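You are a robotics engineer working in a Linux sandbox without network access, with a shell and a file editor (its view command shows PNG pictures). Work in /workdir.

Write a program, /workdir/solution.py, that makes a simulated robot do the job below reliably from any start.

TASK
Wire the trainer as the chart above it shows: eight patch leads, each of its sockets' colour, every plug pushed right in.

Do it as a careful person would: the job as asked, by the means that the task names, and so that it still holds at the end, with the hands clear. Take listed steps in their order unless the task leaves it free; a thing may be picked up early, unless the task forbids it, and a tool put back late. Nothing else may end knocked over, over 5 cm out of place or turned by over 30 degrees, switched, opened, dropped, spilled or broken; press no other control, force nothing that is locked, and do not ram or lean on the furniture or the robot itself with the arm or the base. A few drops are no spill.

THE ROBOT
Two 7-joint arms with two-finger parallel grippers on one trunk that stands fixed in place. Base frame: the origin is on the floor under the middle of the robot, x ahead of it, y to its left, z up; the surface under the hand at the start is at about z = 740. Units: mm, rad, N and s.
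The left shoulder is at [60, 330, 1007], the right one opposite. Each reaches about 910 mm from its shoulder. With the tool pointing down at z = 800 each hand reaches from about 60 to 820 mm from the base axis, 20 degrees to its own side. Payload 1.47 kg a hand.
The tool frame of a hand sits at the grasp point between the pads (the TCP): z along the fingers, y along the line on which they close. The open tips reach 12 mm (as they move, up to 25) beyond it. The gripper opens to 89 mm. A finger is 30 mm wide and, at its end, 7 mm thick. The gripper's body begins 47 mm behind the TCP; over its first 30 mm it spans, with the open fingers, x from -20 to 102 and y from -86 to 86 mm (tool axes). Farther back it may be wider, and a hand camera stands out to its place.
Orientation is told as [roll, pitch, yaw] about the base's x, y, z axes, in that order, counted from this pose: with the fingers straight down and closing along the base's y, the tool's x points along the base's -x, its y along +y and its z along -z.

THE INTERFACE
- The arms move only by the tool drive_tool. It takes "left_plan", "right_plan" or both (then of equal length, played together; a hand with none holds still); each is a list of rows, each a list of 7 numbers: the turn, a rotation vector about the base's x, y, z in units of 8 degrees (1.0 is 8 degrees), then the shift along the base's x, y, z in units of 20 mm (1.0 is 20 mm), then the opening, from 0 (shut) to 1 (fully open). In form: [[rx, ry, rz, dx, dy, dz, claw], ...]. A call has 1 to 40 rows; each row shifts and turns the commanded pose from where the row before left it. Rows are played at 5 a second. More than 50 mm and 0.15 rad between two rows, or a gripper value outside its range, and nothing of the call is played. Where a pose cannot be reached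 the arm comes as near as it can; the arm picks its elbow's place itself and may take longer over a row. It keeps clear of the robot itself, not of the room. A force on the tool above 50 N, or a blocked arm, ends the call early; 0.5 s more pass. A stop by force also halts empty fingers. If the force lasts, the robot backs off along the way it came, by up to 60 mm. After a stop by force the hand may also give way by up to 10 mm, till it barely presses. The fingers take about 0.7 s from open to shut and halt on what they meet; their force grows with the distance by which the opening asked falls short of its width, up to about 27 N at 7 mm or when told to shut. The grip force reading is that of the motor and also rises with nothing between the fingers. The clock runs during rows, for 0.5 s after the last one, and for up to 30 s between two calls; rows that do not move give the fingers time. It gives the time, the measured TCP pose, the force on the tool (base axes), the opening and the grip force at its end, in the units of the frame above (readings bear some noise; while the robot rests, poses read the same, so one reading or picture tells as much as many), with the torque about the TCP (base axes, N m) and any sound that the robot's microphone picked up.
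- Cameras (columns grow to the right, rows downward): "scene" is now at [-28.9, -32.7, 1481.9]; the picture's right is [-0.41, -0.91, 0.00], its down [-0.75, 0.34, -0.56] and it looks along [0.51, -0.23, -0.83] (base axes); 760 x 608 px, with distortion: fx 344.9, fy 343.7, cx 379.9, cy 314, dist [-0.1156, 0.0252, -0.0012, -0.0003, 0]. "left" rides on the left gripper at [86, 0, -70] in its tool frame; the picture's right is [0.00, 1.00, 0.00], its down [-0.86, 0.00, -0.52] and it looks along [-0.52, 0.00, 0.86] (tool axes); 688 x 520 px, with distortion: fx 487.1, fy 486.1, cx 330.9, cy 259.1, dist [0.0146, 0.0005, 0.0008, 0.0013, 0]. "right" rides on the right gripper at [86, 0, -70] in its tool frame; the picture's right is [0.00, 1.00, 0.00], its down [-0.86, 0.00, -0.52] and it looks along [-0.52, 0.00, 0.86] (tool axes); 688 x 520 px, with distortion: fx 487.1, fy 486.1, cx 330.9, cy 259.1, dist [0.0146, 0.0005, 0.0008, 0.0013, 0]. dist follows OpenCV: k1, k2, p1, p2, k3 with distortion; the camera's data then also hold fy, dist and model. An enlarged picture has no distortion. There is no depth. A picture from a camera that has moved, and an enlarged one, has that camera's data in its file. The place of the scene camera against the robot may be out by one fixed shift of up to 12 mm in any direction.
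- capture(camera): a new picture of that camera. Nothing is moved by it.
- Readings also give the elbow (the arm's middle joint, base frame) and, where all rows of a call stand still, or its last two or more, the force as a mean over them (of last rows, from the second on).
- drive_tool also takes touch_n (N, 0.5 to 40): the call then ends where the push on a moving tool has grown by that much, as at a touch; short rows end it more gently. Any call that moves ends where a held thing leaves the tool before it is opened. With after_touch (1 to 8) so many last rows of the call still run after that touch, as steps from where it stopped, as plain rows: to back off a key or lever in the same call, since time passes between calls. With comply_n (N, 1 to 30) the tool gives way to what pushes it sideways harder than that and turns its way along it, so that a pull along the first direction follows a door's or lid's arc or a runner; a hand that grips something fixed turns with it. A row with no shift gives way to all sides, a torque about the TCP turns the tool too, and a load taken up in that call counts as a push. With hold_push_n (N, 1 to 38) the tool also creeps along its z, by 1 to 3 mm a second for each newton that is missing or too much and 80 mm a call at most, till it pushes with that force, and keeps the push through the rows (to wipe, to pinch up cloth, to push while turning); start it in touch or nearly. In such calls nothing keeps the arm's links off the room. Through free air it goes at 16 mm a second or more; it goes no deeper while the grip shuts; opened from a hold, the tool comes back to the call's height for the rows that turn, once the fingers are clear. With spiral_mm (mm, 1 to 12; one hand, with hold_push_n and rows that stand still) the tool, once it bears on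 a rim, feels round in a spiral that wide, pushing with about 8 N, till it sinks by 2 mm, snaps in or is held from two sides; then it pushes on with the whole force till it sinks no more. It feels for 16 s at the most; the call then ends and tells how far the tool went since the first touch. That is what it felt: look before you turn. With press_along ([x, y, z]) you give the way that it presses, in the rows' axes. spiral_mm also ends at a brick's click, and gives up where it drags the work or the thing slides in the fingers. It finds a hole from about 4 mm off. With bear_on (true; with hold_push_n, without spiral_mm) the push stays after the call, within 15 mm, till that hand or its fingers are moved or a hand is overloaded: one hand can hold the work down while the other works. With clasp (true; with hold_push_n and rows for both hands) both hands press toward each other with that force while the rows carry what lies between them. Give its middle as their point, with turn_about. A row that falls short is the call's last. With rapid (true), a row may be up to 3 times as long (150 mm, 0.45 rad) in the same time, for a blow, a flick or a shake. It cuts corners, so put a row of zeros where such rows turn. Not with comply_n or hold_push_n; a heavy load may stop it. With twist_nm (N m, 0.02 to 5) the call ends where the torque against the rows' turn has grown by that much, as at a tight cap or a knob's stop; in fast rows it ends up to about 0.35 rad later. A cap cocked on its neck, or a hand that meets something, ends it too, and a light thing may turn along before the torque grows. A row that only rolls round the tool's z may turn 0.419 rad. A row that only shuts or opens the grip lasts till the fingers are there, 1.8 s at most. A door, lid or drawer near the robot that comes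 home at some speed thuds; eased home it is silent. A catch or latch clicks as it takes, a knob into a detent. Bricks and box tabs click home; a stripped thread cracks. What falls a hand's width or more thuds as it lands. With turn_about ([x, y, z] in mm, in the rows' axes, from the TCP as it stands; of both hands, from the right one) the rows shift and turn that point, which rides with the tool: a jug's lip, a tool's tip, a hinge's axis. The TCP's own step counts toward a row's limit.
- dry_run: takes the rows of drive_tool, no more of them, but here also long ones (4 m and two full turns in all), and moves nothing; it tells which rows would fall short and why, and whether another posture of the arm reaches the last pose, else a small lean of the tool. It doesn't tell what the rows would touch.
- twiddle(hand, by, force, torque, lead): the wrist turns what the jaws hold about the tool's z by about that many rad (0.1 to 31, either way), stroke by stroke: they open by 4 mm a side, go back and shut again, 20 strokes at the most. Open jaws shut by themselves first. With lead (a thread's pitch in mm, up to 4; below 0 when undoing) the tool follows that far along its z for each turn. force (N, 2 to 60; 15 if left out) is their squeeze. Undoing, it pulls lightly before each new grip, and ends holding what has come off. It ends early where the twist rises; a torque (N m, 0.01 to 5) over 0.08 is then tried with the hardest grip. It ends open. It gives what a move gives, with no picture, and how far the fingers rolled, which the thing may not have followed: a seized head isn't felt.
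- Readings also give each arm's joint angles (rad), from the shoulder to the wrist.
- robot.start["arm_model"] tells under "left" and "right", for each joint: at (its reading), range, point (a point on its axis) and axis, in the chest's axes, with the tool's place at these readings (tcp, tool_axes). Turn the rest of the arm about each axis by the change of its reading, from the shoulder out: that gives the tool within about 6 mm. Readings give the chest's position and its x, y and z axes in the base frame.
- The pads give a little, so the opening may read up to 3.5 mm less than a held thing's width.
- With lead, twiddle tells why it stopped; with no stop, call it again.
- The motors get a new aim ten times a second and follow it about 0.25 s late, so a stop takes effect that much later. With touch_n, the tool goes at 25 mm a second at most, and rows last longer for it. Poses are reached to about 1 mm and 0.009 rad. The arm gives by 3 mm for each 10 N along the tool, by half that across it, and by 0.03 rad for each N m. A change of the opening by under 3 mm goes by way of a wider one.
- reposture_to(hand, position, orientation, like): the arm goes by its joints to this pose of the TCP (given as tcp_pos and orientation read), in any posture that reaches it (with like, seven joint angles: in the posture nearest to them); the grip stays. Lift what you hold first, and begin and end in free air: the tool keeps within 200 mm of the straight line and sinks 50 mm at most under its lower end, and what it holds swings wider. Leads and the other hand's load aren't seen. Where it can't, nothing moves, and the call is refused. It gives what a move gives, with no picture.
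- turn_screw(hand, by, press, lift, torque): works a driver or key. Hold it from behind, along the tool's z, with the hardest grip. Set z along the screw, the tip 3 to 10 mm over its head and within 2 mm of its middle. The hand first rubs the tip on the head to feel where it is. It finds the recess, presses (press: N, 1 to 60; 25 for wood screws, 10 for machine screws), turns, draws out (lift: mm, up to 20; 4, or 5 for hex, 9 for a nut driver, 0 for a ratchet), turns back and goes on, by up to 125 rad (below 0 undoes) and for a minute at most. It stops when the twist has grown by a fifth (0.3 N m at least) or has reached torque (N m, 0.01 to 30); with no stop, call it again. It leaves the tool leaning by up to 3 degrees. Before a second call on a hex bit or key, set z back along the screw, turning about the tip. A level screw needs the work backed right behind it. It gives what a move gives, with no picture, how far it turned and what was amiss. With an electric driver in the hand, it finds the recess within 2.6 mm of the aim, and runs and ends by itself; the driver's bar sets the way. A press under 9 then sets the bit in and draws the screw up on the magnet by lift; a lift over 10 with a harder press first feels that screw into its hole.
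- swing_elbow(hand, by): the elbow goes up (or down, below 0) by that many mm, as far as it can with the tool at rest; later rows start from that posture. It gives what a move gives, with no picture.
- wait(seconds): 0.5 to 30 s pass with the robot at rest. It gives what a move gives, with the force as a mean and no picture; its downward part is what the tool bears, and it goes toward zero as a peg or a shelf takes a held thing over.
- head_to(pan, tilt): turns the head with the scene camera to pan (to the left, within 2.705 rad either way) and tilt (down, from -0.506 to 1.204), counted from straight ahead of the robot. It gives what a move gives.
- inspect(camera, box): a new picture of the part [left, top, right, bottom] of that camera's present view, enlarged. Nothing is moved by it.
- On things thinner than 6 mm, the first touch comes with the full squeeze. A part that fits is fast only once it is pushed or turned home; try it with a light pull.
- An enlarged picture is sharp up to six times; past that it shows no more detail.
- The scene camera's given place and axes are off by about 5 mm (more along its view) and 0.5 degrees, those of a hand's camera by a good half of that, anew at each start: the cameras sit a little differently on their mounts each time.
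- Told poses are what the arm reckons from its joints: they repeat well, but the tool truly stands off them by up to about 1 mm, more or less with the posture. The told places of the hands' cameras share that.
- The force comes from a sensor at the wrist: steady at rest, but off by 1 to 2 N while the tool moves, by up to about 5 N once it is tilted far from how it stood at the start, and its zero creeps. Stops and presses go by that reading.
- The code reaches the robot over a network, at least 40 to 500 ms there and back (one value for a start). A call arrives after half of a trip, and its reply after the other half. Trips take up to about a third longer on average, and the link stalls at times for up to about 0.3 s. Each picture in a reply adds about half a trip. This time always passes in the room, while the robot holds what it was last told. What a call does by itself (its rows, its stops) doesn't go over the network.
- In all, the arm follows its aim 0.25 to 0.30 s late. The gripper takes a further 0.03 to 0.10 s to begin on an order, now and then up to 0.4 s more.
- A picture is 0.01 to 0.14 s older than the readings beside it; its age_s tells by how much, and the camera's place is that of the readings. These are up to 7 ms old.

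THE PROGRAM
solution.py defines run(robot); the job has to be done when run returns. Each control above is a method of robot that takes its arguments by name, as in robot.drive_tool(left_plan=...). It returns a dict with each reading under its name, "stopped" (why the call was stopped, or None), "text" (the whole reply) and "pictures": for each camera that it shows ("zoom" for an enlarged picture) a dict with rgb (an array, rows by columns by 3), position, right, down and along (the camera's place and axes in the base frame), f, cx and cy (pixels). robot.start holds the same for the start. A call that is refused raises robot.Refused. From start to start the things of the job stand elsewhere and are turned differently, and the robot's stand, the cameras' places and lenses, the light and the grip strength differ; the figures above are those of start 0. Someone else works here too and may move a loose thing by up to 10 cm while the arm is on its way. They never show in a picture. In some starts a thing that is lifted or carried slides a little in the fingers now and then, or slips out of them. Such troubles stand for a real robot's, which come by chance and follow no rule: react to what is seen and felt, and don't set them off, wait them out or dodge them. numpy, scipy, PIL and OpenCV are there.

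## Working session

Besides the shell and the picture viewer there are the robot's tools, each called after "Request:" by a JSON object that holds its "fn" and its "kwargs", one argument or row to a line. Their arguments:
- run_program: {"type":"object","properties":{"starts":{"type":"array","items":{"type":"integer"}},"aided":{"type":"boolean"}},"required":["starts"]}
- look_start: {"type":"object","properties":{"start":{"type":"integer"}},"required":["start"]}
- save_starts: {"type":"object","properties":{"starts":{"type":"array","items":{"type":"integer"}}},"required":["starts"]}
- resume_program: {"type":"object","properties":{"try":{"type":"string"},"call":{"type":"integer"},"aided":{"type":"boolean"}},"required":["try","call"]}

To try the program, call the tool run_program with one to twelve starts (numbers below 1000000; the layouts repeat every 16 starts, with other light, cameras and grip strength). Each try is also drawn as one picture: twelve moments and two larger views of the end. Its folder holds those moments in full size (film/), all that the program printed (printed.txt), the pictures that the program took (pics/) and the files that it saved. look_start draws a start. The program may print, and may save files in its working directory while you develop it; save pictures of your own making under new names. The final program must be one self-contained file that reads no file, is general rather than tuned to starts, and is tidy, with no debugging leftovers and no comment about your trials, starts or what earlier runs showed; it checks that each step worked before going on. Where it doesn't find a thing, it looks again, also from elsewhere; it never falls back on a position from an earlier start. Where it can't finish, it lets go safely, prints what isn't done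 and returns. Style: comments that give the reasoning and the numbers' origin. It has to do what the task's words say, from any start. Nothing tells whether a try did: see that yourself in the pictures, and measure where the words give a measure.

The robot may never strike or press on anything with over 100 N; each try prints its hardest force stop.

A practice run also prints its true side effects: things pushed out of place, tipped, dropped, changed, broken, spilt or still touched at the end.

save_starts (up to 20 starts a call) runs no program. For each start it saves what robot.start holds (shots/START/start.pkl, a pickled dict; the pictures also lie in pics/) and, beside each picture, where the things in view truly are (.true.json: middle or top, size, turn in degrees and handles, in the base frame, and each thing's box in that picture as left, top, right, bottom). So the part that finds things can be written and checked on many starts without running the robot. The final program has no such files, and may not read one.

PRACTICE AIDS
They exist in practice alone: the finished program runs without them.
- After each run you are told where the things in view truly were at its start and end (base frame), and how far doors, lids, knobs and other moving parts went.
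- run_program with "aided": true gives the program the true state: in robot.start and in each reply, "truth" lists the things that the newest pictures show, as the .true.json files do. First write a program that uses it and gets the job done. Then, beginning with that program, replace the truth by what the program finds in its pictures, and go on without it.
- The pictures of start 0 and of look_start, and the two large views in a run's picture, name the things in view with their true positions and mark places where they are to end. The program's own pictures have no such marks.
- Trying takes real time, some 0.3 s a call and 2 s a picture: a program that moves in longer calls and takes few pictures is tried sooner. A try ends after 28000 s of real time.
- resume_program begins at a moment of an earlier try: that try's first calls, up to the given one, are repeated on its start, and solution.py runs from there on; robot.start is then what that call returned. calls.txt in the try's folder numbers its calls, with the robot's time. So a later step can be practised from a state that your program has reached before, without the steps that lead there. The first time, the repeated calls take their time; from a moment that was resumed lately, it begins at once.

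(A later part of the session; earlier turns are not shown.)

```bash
        raise Setback("the chart can't be read")

    # ---- taking turns ----

    def park(self, hand):
        """Put a hand high up at its own side, out of the other one's way and out of the picture."""
        if hand in self.busy and self.rig.reach(hand, [
                ((self.bench.point([x, y * SIDE[hand], 350]), TOOL_DOWN), (560 - y) / 80 + abs(x + 150) / 150)
                for x in (-60, -150, -260) for y in (560, 490, 420)]):
            self.busy.discard(hand)

    def begin(self, hand):
        self.park(OTHER[hand])
        self.busy.add(hand)

    def go(self, hand, poses, speed=150.0, **options):
        """Drive through the poses, and make sure that the tool got there."""
        rig = self.rig
        if not rig.drive(hand, poses, speed, **options):
            raise Setback("the %s hand was stopped: %s" % (hand, rig.now["stopped"]))
        position, axes = rig.pose(hand)
        if np.linalg.norm(position - poses[-1][0]) > 6 or angle_between(axes, poses[-1][1]) > 0.06:
            raise Setback("the %s hand fell short of its pose" % hand)

    def holding(self, hand):
        """A plug's 13 mm read as about 12 between the pads."""
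        return self.rig.claw[hand] == 0 and self.rig.width(hand) > 9

    # ---- leads on the bench ----

    def survey(self, hand, spot, distance=440, **options):
        view = self.rig.look_at(hand, self.bench.point([*spot, 0]), distance, **options)
        found = self.litter.note(view, self.bench, self.plugged) if view else []
        DEV_log("survey", spot, [(p.colour, self.bench.local(p.face)[:2].round(), round(p.outline, 2), round(p.crowding)) for p in found])  # DEV
        return found

    def ways_to_take(self, hand, plug, onward, **style):
        """Postures (over the plug, round it, then at the poses onward(grasp)) and their costs."""
        grasp = grasp_pose(plug, self.bench, **style)
        return self.rig.chains(hand, [hover_pose(grasp), grasp, *onward(grasp)], 2.0)

    def take(self, hand, plug, ways, costs, crowd_limit=np.inf, **style):
        """Pick up a lying plug, after a last look from just over it. Returns it as it lay."""
        rig = self.rig
        opening = OPEN + 0.6 * abs(style.get("twist", 0))
        if abs(rig.width(hand) - opening) > 3:
            rig.grip(hand, opening)
        if rig.travel(hand, ways[:, 0], costs) is None:
            raise Setback("no way to the %s plug" % plug.colour)
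        view = rig.look(hand)
        near = [p for p in lying_plugs(view, self.bench, self.plugged, [plug.colour])
                if np.linalg.norm(p.at(15) - plug.at(15)) < 18 and p.pin @ plug.pin > 0.9]
        if not near:
            raise Setback("the %s plug isn't where it was" % plug.colour)
        DEV_log("close look", near[0].face - plug.face, near[0].outline, "crowding", crowding(view, self.bench, near[0]))  # DEV
        plug = max(near, key=lambda p: p.outline)
        if crowding(view, self.bench, plug) > crowd_limit:
            raise Setback("another lead lies against the %s plug" % plug.colour)
        grasp = grasp_pose(plug, self.bench, **style)
        # The last 16 mm, a little more than a plug's height, are felt for.
        self.go(hand, [shifted(grasp, 16 * UP)], 110)
        touched = not rig.drive(hand, [shifted(grasp, -5 * UP)], 15, touch_n=2.0)
        height = rig.pose(hand)[0][2] - grasp[0][2]
        DEV_log("touch", touched, rig.pose(hand)[0] - grasp[0])  # DEV
        if height > 5.5:
            raise Setback("the fingers came down on something")
        rig.grip(hand, 0)
        if not self.holding(hand) or rig.width(hand) > 14.5:
            rig.grip(hand, opening)
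            raise Setback("the fingers didn't close on the %s plug alone" % plug.colour)
        return plug

    def put_down(self, hand, grasp):
        """Lower the held plug from 30 mm over this pose, let it go and back off."""
        rig = self.rig
        rig.drive(hand, [shifted(grasp, -3 * UP)], 20, touch_n=2.0)
        rig.grip(hand, OPEN)
        self.go(hand, [shifted(rig.pose(hand), 16 * UP), hover_pose(grasp)], 120)

    def move_plug(self, hand, plug, spots):
        """Take a plug by any grip that reaches it, and lay it at the best of the spots (bench frame),
        turned so that the usual grip can take it. False if there is no way."""
        rig, room = self.rig, self.litter.room()
        places = []
        for x, y, extra in spots:
            for swing in (0, -20, 20, -45, 45, -90, 90, 150, -150):
                place = Plug(plug.colour, self.bench.point([x, y, BODY_R]), turn(UP, swing) @ plug.pin)
                clear = room[self.litter.index(self.bench, place.at(np.arange(-10, 50, 10)))].min()
                inward = -self.bench.way([0, SIDE[hand], 0]) @ place.pin
                places.append((extra + abs(swing) / 60 + max(0, 30 - clear) / 5 + 2 * (1 - inward), swing, place))
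        places.sort(key=lambda p: p[0])
        usable = (p for p in places[:60] if len(self.ways_to_take(hand, p[2], lambda g: [shifted(g, 150 * UP)])[1]))
        styles = sorted(((abs(s - 75) / 30 + abs(t) / 12 + (s > 90), s, t) for s in (60, 75, 90, 105, 120) for t in (0, -15, 15, -30, 30)))
        for _, swing, place in itertools.islice(usable, 3):
            for _, slant, twist in styles:
                # Closing fingers turn the plug square to themselves, so the twist isn't put down with it.
                target = grasp_pose(place, self.bench, slant)

                def onward(grasp):
                    return [shifted(grasp, 50 * UP), shifted(target, 50 * UP), shifted(target, 16 * UP)]

                ways, costs = self.ways_to_take(hand, plug, onward, slant=slant, twist=twist)
                if len(ways) and costs.min() < 7:
                    DEV_log("move plug", plug.colour, self.bench.local(place.face), swing, slant, twist, costs.min())  # DEV
                    self.take(hand, plug, ways, costs, slant=slant, twist=twist)
                    self.go(hand, onward(rig.pose(hand)), 120)
                    self.put_down(hand, target)
                    return True
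        return False

    def spots_near(self, hand, plug, least=0):
        """Places beside the trainer for a plug, at least so far from where it lies; the nearest cost least."""
        here = self.bench.local(plug.face)
        spots = [(x, y * SIDE[hand]) for x in range(-190, 60, 30) for y in range(130, 400, 30) if x < -125 or y > 230]
        return [(x, y, np.hypot(x - here[0], y - here[1]) / 80) for x, y in spots
                if np.hypot(x - here[0], y - here[1]) >= least]

    def lift_poses(self, grasp, inward):
        """Straight up till the lead hangs free; toward the robot by `inward` if the reach is short."""
        return [shifted(grasp, 60 * UP), shifted(grasp, (HANG + 45) * UP + self.bench.way([-inward, 0, 0]))]

    def take_lead(self, hand, colour, then):
        """Find a lead of a colour and lift it by one plug. `then` are postures wanted afterwards."""
        side = SIDE[hand]
        for spot in ((-40, 290 * side), (60, 330 * side), (-150, 330 * side), (-130, 0), (-60, 520 * side), (-110, -230 * side)):
            found = [p for p in self.survey(hand, spot) if p.colour == colour and p.outline > 0.62
                     and not self.belongs_to_plugged(p)]
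            if not found:
                continue

            def trouble(plug):
                # A lead whose plugs are both free lies on top. Those near the sockets go first,
                # as that clears the strip where free plugs are laid.
                mates = sorted(self.litter.joined(self.bench, plug)[1], key=lambda p: np.linalg.norm(p.face - plug.face))
                x, y = self.bench.local(plug.face)[:2]
                return (min(plug.crowding, 100) / 10 + sum(min(p.crowding, 60) / 25 for p in mates[:1])
                        + 6 * (1 - plug.outline) + abs(y) / 200 + max(0, x + 100) / 100)

            options = []
            for plug in sorted(found, key=trouble):
                if plug.crowding > CROWDED or options and trouble(plug) > min(o[0] for o in options):
                    continue
                for inward in (0, 70, 140):
                    ways, costs = self.ways_to_take(hand, plug, lambda g: self.lift_poses(g, inward))
                    if len(ways) and costs.min() < 6:
                        options.append((trouble(plug) + costs.min() / 2, plug, inward, ways, costs))
                        break
            if not options:
                self.bring_out(hand, sorted(found, key=trouble))
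                raise Setback("a lead had to be moved first")
            _, plug, inward, ways, costs = min(options, key=lambda o: o[0])
            costs = costs + 0.5 * np.linalg.norm(ways[:, None, -1] - then, axis=2).min(1)
            plug = self.take(hand, plug, ways, costs, 1.5 * CROWDED)
            self.litter.remove_lead(self.bench, plug)
            self.go(hand, self.lift_poses(self.rig.pose(hand), inward), 170)
            return
        raise Setback("no %s lead is in sight" % colour)

    def belongs_to_plugged(self, plug):
        return any(np.linalg.norm(plug.face - free.face) < 30 for lower, free in self.laid.items()
                   if free.colour == plug.colour and lower in self.plugged)

    def bring_out(self, hand, plugs):
        """None of these plugs can be taken by the usual grip: move one, or the lead that lies on it."""
        for plug in plugs:
            if plug.crowding <= CROWDED and self.move_plug(hand, plug, self.spots_near(hand, plug, 40)):
                return
        near = self.litter.index(self.bench, np.array([
            p.at(np.arange(10, 40, 3))[:, None] + np.arange(-20, 21, 3)[:, None] * np.cross(UP, p.pin) for p in plugs]))
        for other in sorted(self.litter.plugs, key=lambda p: p.crowding):
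            if other.crowding <= CROWDED and other not in plugs and self.litter.joined(self.bench, other)[0][near].any() \
                    and self.move_plug(hand, other, self.spots_near(hand, other, 170)):
                return
        for plug in plugs:
            if self.move_plug(hand, plug, self.spots_near(hand, plug, 80)):
                return

    # ---- sockets ----

    def way_in(self, socket, hand):
        """The best way for a hand into a socket, between the plugs already there, or None."""
        held, liked = usual_hold(None), (35 if socket < 8 else 80)
        options = []
        for azimuth in (90, 80, 70, 55, 47, 40, 33, 25, 15, 0, -20, -38, -75):
            way = WayIn(self.bench, hand, socket, azimuth * SIDE[hand])
            room = way.room(self.bench, self.plugged - {socket})
            if room > (2.5 if socket < 8 else -1):
                options.append((abs(azimuth - liked) / 20 + max(0, 8 - room) / 4, way))
        best = (np.inf, None)
        for cost, way in sorted(options, key=lambda o: o[0]):
            if cost < best[0]:
                seated = way.pose(held, -PIN_LEN)
                costs = self.rig.chains(hand, [way.standoff(held), seated, *way.way_out(seated)], 2.0)[1]
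                best = min(best, (cost + costs.min(initial=np.inf), way), key=lambda o: o[0])
        DEV_log("way in", socket, hand, best[0], best[1] and best[1].azimuth)  # DEV
        return best[1] if best[0] < 9 else None

    def choose_way(self, socket, first):
        for hand in (first, OTHER[first]):
            self.begin(hand)
            way = self.way_in(socket, hand)
            if way:
                return way
        raise Setback("neither hand can get at socket %d" % socket)

    def plan_laying(self, way, colour):
        """Where to lay the lead's free plug on the way to the lower socket: on bare bench in front
        of the trainer, and along it, so that the hand will have room behind it. Returns the plug as
        it is to lie, the tool's poses from its touching down on, and postures and costs for the first."""
        bench, held, side = self.bench, usual_hold(colour), np.sign(way.azimuth)
        room, same = self.litter.room(), self.litter.room([colour])
        end = bench.local(way.standoff(held)[0])[1] - 24 * side
        loops = bench.local(np.array(self.rig.loops).reshape(-1, 3))
        options = []
        for x, toward, lean, far in itertools.product((-150, -170, -190), (1, -1), (0, 15), (40, 70, 100)):
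            pin = turn(UP, toward * lean) @ [0, toward, 0]
            tail = np.array([x, end + toward * far, BODY_R])
            plug = Plug(colour, bench.point(tail + PLUG_LEN * pin), bench.way(pin))
            cells = self.litter.index(bench, plug.at(np.arange(-40, 60, 10)))
            hand_room = np.linalg.norm(tail + np.outer([0, -50, -100], pin)[:, None] + 60 * UP - loops, axis=2).min(initial=200)
            options.append((max(0, 45 - room[cells].min()) / 8 + max(0, 70 - same[cells].min()) / 25
                            + max(0, 110 - hand_room) / 25 + (100 - far) / 50 + abs(x + 165) / 40
                            + max(0, BENCH_FRONT + 55 - (tail + 58 * pin)[0]) / 15 + 0.7 * (toward != side), tail, pin, plug))
        best = None
        for cost, tail, pin, plug in sorted(options, key=lambda o: o[0])[:24]:
            if best and cost > best[0]:
                break
            picking = self.ways_to_take(way.hand, plug, lambda g: [])[1]
            if not len(picking):
                continue
            # The cord arcs out of the held plug and hangs 45 mm beyond its tail. The free pin lands
            # 30 mm past its place and is drawn back, which lays the plug in line with the cord.
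            poses = [way.standoff(held)] + [
                pin_pose(held, bench.point(spot * [1, 1, 0] + [45, 0, height] - (PIN_LEN + PLUG_LEN) * FACE_N),
                         -way.out, way.back)
                for spot, height in ((tail - 70 * pin, HANG - 128), (tail + 88 * pin, HANG), (tail + 88 * pin, HANG + 30))]
            ways, costs = self.rig.chains(way.hand, poses, 2.0)
            if len(ways) and (best is None or cost + (costs.min() + picking.min()) / 2 < best[0]):
                best = (cost + (costs.min() + picking.min()) / 2, plug, poses[::-1], ways[:, -1], costs)
        if best is None:
            raise Setback("no place to lay the lead")
        DEV_log("lay", best[0], bench.local(best[1].face), best[1].pin)  # DEV
        return best[1:]

    def hangs_free(self, positions, axes):
        """Whether a lead that hangs from the tool at these poses is over the bench and clear of the trainer."""
        held = usual_hold(None)
        x, y, z = self.bench.local(positions + axes @ held.at(PLUG_LEN) - 45 * (axes @ held.pin) * [1, 1, 0]).T
        return (z > HANG - 10) & ((x < BOX_FRONT - 30) | (np.abs(y) > BOX_SIDE + 15)) & (x > BENCH_FRONT - 40)

    def lay_and_insert(self, way, colour, laying):
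        """With the lead hanging from the hand: lay its free plug down and put the held one in."""
        plug, poses, postures, costs = laying
        if self.rig.travel(way.hand, postures, costs, self.hangs_free) is None and (
                not self.holding(way.hand) or self.rig.travel(way.hand, postures, costs) is None):
            raise Setback("the lead couldn't be carried to the trainer")
        self.go(way.hand, poses[1:], 110)
        self.laid[way.socket] = plug
        self.insert(way, colour)

    def see_held(self, view, hand, colour):
        """How the plug sits in the fingers (tool axes); it may have lain tilted, or have slid."""
        position, axes = self.rig.pose(hand)
        usual = usual_hold(colour)
        across = np.cross([0, 1, 0], usual.pin)

        def place(v):
            pin = turn([0, 1, 0], v[2]) @ usual.pin
            face = usual.at(25 - v[0]) + v[1] * across + [0, v[3], 0] + 25 * pin
            return Plug(colour, position + axes @ face, axes @ pin)

        x, plug = fit_plug(view, place, np.zeros(4), [1.0, 2.0, 6.0, 0.5])
        DEV_log("held", x, plug.outline)  # DEV
        return usual

    def insert(self, way, colour):
        """From the standoff: find the socket, put the held plug right in and let go."""
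        rig, hand = self.rig, way.hand
        if not self.holding(hand):
            raise Setback("the %s plug slipped out of the fingers" % colour)
        view = rig.look(hand)
        held = self.see_held(view, hand, colour)
        near = [s for s in range(16) if s not in self.plugged and np.linalg.norm(SOCKETS[s] - SOCKETS[way.socket]) < 130]
        rings = {s: find_ring(view, self.bench, s, self.colours[s]) for s in near}
        offsets = [(p - SOCKETS[s], 4 if s == way.socket else 1) for s, p in rings.items() if p is not None]
        if offsets:
            self.aims[hand, way.socket // 8] = np.average([o for o, _ in offsets], 0, [w for _, w in offsets])
        way.hole = self.bench.point(SOCKETS[way.socket] + self.aims.get((hand, way.socket // 8), 0))
        DEV_log("rings", {s: (p - SOCKETS[s]).round(1) for s, p in rings.items() if p is not None})  # DEV

        def depth():
            position, axes = rig.pose(hand)
            return (way.hole - position - axes @ held.at(-PIN_LEN)) @ way.out

        # A pin that misses stops dead at the face; one that is in slides on with 2 to 3 N.
        # Misses are mostly along the hand's lean, where the plug's place is known least well.
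        for back, aside in ((0, 0), (2.2, 0), (-2.2, 0), (1, 2), (1, -2), (-1, 2), (-1, -2), (4.4, 0), (-4.4, 0),
                            (3.3, 2), (3.3, -2), (-3.3, 2), (-3.3, -2)):
            self.go(hand, [way.pose(held, 6, back, aside)], 60)
            stopped = not rig.drive(hand, [way.pose(held, -7, back, aside)], 9, touch_n=6.0)
            DEV_log("probe", back, aside, stopped, "depth %.1f" % depth(), rig.force(hand))  # DEV
            if not self.holding(hand):
                raise Setback("the %s plug slipped out of the fingers" % colour)
            if depth() > 4.5:
                break
            rig.drive(hand, [shifted(rig.pose(hand), (depth() + 4) * way.out)], 40)
        else:
            self.go(hand, [way.standoff(held)], 60)
            raise Setback("the pin didn't find socket %d" % way.socket)
        # The last 5 mm take about 10 N; at 20 N more the plug's body is on the face.
        stopped = not rig.drive(hand, [way.pose(held, -PIN_LEN - 9, back, aside)], 8, touch_n=20.0)
        DEV_log("push", stopped, "depth %.1f" % depth(), rig.force(hand))  # DEV
        rig.grip(hand, RELEASE)
        self.plugged.add(way.socket)
        seen, clear = way.way_out(rig.pose(hand))
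        self.go(hand, [seen], 90)
        self.standing_out(rig.look(hand), way.socket, way.hole)
        self.go(hand, [clear], 130, opening=OPEN)

    def standing_out(self, view, socket, hole):
        """How far a plug's body stands off its socket, and how much of its outline was seen."""
        out, up, left = self.bench.way([FACE_N, FACE_UP, [0, 1, 0]])

        def place(v):
            return Plug(self.colours[socket], hole + v[0] * out, -out + v[1] * up + v[2] * left)

        x, plug = fit_plug(view, place, np.zeros(3), [8.0, 0.015, 0.015])
        DEV_log("standing out", socket, x, plug.outline)  # DEV
        return x[0], plug.outline

    # ---- one lead ----

    def plug_lower(self, lower):
        colour = self.colours[lower]
        way = self.choose_way(lower, HANDS[int(SOCKETS[lower, 1] < 0)])
        then = self.rig.chains(way.hand, [way.pose(usual_hold(colour), 120)])[0][:, 0]
        self.take_lead(way.hand, colour, then)
        self.lay_and_insert(way, colour, self.plan_laying(way, colour))

    def free_plug(self, hand, lower):
        """The loose end of the lead that is in a lower socket."""
        expected, before = self.laid[lower], list(self.litter.plugs)
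        tail = self.bench.point(SOCKETS[lower] + PLUG_LEN * FACE_N)
        middle = self.bench.local(tail + 2 * expected.face)[:2] / 1
        middle = (self.bench.local(tail)[:2] + 2 * self.bench.local(expected.face)[:2]) / 3
        for spot, distance, tilts in ((middle, 340, (10, 25)), (middle, 430, (30, 15))):
            found = [p for p in self.survey(hand, spot, distance, tilts=tilts)
                     if p.colour == expected.colour and np.linalg.norm(p.at(PLUG_LEN) - tail) < CORD_LEN + 10
                     and all(np.linalg.norm(p.face - q.face) > 12 for q in before if q.colour == p.colour)]
            if found:
                return min(found, key=lambda p: np.linalg.norm(p.face - expected.face) + 100 * (1 - p.outline))
        raise Setback("the lead's free plug isn't in sight")

    def carry_poses(self, grasp, way, held):
        """From the bench over the cords and the upper plugs to an upper socket's standoff."""
        bench, standoff = self.bench, way.standoff(held)
        start = bench.local(grasp[0] + grasp[1] @ held.at(-PIN_LEN))
        goal = bench.local(standoff[0] + standoff[1] @ held.at(-PIN_LEN))
        half = line_of_poses(grasp, standoff, np.inf, angle_between(grasp[1], standoff[1]) / 1.99)[0][1]
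        return [shifted(grasp, 40 * UP),
                (bench.point([min(start[0] + 40, -120), (start[1] + goal[1]) / 2, 175]) - half @ held.at(-PIN_LEN), half),
                (bench.point([0, goal[1], 192]) - standoff[1] @ held.at(-PIN_LEN), standoff[1]), standoff]

    def plug_upper(self, upper, lower):
        colour = self.colours[upper]
        held = usual_hold(colour)
        way = self.choose_way(upper, next(iter(self.busy), HANDS[int(SOCKETS[lower, 1] < 0)]))
        hand = way.hand
        plug = self.free_plug(hand, lower)
        DEV_log("free plug", self.bench.local(plug.face), plug.pin, "planned", self.bench.local(self.laid[lower].face), self.laid[lower].pin)  # DEV
        self.laid[lower] = plug
        self.litter.plugs.remove(plug)
        seated = way.pose(held, -PIN_LEN)
        ways, costs = self.ways_to_take(hand, plug, lambda g: [*self.carry_poses(g, way, held), seated, *way.way_out(seated)])
        if not len(ways):
            raise Setback("no way from the free plug to its socket")
        self.take(hand, plug, ways, costs)
        self.go(hand, self.carry_poses(self.rig.pose(hand), way, held), 130)
        self.insert(way, colour)
        del self.laid[lower]
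        self.rig.loops.append(self.bench.point((SOCKETS[upper] + SOCKETS[lower]) / 2 + [-85, 0, 25]))

    def get_clear(self, hand):
        rig = self.rig
        if self.holding(hand):
            raise RuntimeError("holding")
        pose = rig.pose(hand)
        if self.bench.local(pose[0])[2] < 200:
            rig.drive(hand, [shifted(pose, -50 * pose[1][:, 2] + 10 * UP), shifted(pose, -60 * pose[1][:, 2] + 60 * UP)], 80)

    def wire(self, upper, lower):
        for _ in range(5):
            try:
                if lower not in self.plugged:
                    self.plug_lower(lower)
                self.plug_upper(upper, lower)
                return
            except Setback as setback:
                DEV_log("SETBACK", setback)  # DEV
                for hand in self.busy:
                    self.get_clear(hand)

    def run(self):
        self.find_bench()
        self.learn_chart()
        for hand in HANDS[:1]:
            self.begin(hand)
            self.survey(hand, (-80, 230 * SIDE[hand]))
        # Each hand fills its half of the lower row from the middle outward, so that it always
        # comes in over empty sockets.
        for upper, lower in sorted(self.pairs, key=lambda p: (SOCKETS[p[1], 1] > 0, abs(SOCKETS[p[1], 1]))):
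            DEV_log("=== lead", upper, lower)  # DEV
            self.wire(upper, lower)
            DEV_shot(self)  # DEV
        for hand in HANDS:
            self.park(hand)


def run(robot):
    Job(robot).run()
EOF
python3 - <<'EOF'
s=open('/workdir/src/10_geometry.py').read()
s=s.replace("import numpy as np\n","import itertools\n\nimport numpy as np\n",1)
s=s.replace('HANDS = ("left", "right")\n','HANDS = ("left", "right")\nOTHER, SIDE = {"left": "right", "right": "left"}, {"left": 1, "right": -1}\nBENCH_Z = 740.0                          # from the task: where to begin seeking the trainer\n')
open('/workdir/src/10_geometry.py','w').write(s)
s=open('/workdir/src/50_rig.py').read()
s=s.replace("        other = HANDS[1 - HANDS.index(hand)]\n        centres, radii = self.arms[other].bulk(self.joints(other))","        centres, radii = self.arms[OTHER[hand]].bulk(self.joints(OTHER[hand]))")
a=s.index("    def look_at(")
s=s[:a]+'''    def look_at(self, hand, target, distance, tilts=(15, 30, 45), swing=20):
        """A picture of a point from above, tilted toward the wall by one of `tilts`, or None."""
        mount, options = self.mounts[hand], []
        for tilt, turned in itertools.product(tilts, (0, -swing, swing, -2 * swing, 2 * swing)):
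            way = turn(UP, turned) @ self.bench.way([1, 0, 0])
            along = np.sin(np.radians(tilt)) * way - np.cos(np.radians(tilt)) * UP
            right = np.cross(UP, way)
            axes = np.column_stack([right, np.cross(along, right), along]) @ mount.axes.T
            options.append(((target - along * distance - axes @ mount.eye, axes),
                            abs(tilt - tilts[0]) / 20 + abs(turned) / 25))
        return self.look(hand) if self.reach(hand, options) else None


'''
s=s.replace('''        goals, costs = [np.zeros((0, 7))], [[]]
        for pose, extra in options:
            ways, cost = self.chains(hand, [pose], 30, keep=5)
            if len(ways):
                clear = np.minimum(*self.gaps(hand, ways[:, 0], True)) > 8
                goals.append(ways[clear, 0])
                costs.append(cost[clear] + extra)
        return self.travel(hand, np.vstack(goals), np.concatenate(costs)) is not None
''','''        goals, costs = np.zeros((0, 7)), np.zeros(0)
        for pose, extra in sorted(options, key=lambda o: o[1]):
            if len(goals) and (costs + 0.7 * self.effort(hand, goals)).min() < extra + 0.7:
                break
            ways, cost = self.chains(hand, [pose], 30, keep=5)
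            if len(ways):
                clear = np.minimum(*self.gaps(hand, ways[:, 0], True)) > 8
                goals, costs = np.vstack([goals, ways[clear, 0]]), np.r_[costs, cost[clear] + extra]
        return self.travel(hand, goals, costs) is not None
''')
open('/workdir/src/50_rig.py','w').write(s)
s=open('/workdir/src/55_plans.py').read()
s=s.replace("HANG = 287.0 ","CROWDED = 30.0          # square mm of other leads under the fingers: about a third of a crossing cord\nHANG = 287.0 ")
open('/workdir/src/55_plans.py','w').write(s)
s=open('/workdir/src/45_plugs.py').read()
s=s.replace("showed clearly\n","showed clearly\n        self.crowding = 0.0\n",1)
open('/workdir/src/45_plugs.py','w').write(s)
s=open('/workdir/src/40_trainer.py').read()
s=s.replace("    if not view.shows(bench.point(SOCKETS[socket]), 20):","    if colour is None or not view.shows(bench.point(SOCKETS[socket]), 20):")
open('/workdir/src/40_trainer.py','w').write(s)
s=open('/workdir/src/30_camera.py').read()
s=s.replace('"green": (140, 35, 0.36)','"green": (140, 35, 0.33)')
open('/workdir/src/30_camera.py','w').write(s)
s=open('/workdir/dev/devlib.py').read()
s+='''def DEV_shot(job):
    rig=job.rig
    if "box" not in DEV:
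        v=View(rig.picture("scene")); uv=v.project(job.bench.point([[x,y,z] for x,z in ((-260,0),(70,180)) for y in (-330,330)]))
        DEV["box"]=[*np.maximum(uv.min(0),0),*np.minimum(uv.max(0),v.size)]
    rig.zoom(DEV["box"]); DEV_log("shot")
'''
open('/workdir/dev/devlib.py','w').write(s)
EOF
cat > tmp/t3.py <<'EOF'
exec(open('/workdir/dev/off.py').read())
b=Bench([0,0,0],0); h=usual_hold(None); print(h.face,h.pin,slant_of(h),h.at(-16))
for az in (80,40,-40):
    w=WayIn(b,'left',1,az); print(az,w.back,w.aside,w.room(b,{0,2}))
for az in (0,15,25,33,40,47,55,80): print(az,WayIn(b,'left',1,az).room(b,{0,2}),WayIn(b,'left',10,az).room(b,{11,2,1,0}),WayIn(b,'left',10,az).room(b,{8}))
EOF
python3 tmp/t3.py; ./build.sh
```

```text
[-15.95   0.    35.37] [-0.87  0.    0.5 ] 59.99999999999999 [-29.81   0.    43.37]
80 [ 0.12 -0.98  0.12] [0.7  0.17 0.7 ] -6.5
40 [ 0.54 -0.64  0.54] [0.45 0.77 0.45] 3.673866610997095
-40 [0.54 0.64 0.54] [-0.45  0.77 -0.45] 3.673866610997095
0 20.000000000000007 -1.2185842870420762 62.000000000000014
15 14.759793795049955 -2.6496995829012056 60.91335452150746
25 9.564927055539322 -3.5646719292403692 60.737913393314486
33 6.7241638537078146 -2.8 61.05603327301597
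40 3.673866610997095 3.673866610997088 61.65979619314908
47 0.1439311226249309 0.14393112262493446 62.54997932642888
55 -4.409789673256071 -4.409789673256075 63.88717599200463
80 -6.5 -6.5 69.74983355125762
```

```bash
cd /workdir && ls -la . src dev && wc -l src/*.py
```

```text
.:
total 124
drwxr-xr-x  9 agent agent  4096 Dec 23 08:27 .
drwxr-xr-x 22 root  root   4096 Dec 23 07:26 ..
-rwxr-xr-x  1 agent agent   120 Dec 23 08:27 build.sh
drwxr-xr-x  2 agent agent  4096 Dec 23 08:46 dev
drwxr-xr-x  2 agent agent  4096 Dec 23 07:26 pics
drwxr-xr-x 24 agent agent  4096 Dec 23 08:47 runs
drwxr-xr-x 18 agent agent  4096 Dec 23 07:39 shots
-rw-r--r--  1 agent agent 80932 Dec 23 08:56 solution.py
drwxr-xr-x  2 agent agent  4096 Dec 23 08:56 src
drwxr-xr-x  3 agent agent  4096 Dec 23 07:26 start0
drwxr-xr-x  2 agent agent  4096 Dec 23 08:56 tmp

dev:
total 52
drwxr-xr-x 2 agent agent 4096 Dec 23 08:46 .
drwxr-xr-x 9 agent agent 4096 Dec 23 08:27 ..
-rw-r--r-- 1 agent agent 3037 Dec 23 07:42 base0.py
-rw-r--r-- 1 agent agent 1686 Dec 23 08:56 devlib.py
-rw-r--r-- 1 agent agent 1112 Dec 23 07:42 e1.py
-rw-r--r-- 1 agent agent 1465 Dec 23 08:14 e2.py
-rw-r--r-- 1 agent agent 1689 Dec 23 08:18 e3.py
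-rw-r--r-- 1 agent agent 2302 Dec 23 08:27 e4.py
-rw-r--r-- 1 agent agent 1228 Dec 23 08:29 e5.py
-rw-r--r-- 1 agent agent  733 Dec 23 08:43 e6.py
-rw-r--r-- 1 agent agent 1737 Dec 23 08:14 kin0.py
-rw-r--r-- 1 agent agent  594 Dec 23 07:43 mt.py
-rw-r--r-- 1 agent agent 1428 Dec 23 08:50 off.py

src:
total 96
drwxr-xr-x 2 agent agent  4096 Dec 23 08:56 .
drwxr-xr-x 9 agent agent  4096 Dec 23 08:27 ..
-rw-r--r-- 1 agent agent  4377 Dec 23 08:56 10_geometry.py
-rw-r--r-- 1 agent agent  7771 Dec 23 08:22 20_arm.py
-rw-r--r-- 1 agent agent  7212 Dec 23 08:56 30_camera.py
-rw-r--r-- 1 agent agent  7533 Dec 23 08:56 40_trainer.py
-rw-r--r-- 1 agent agent  6724 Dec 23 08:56 45_plugs.py
-rw-r--r-- 1 agent agent 10158 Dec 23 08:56 50_rig.py
-rw-r--r-- 1 agent agent  7535 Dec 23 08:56 55_plans.py
-rw-r--r-- 1 agent agent 27936 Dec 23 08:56 60_job.py
  102 src/10_geometry.py
  137 src/20_arm.py
  143 src/30_camera.py
  141 src/40_trainer.py
  127 src/45_plugs.py
  200 src/50_rig.py
  150 src/55_plans.py
  508 src/60_job.py
 1508 total
```

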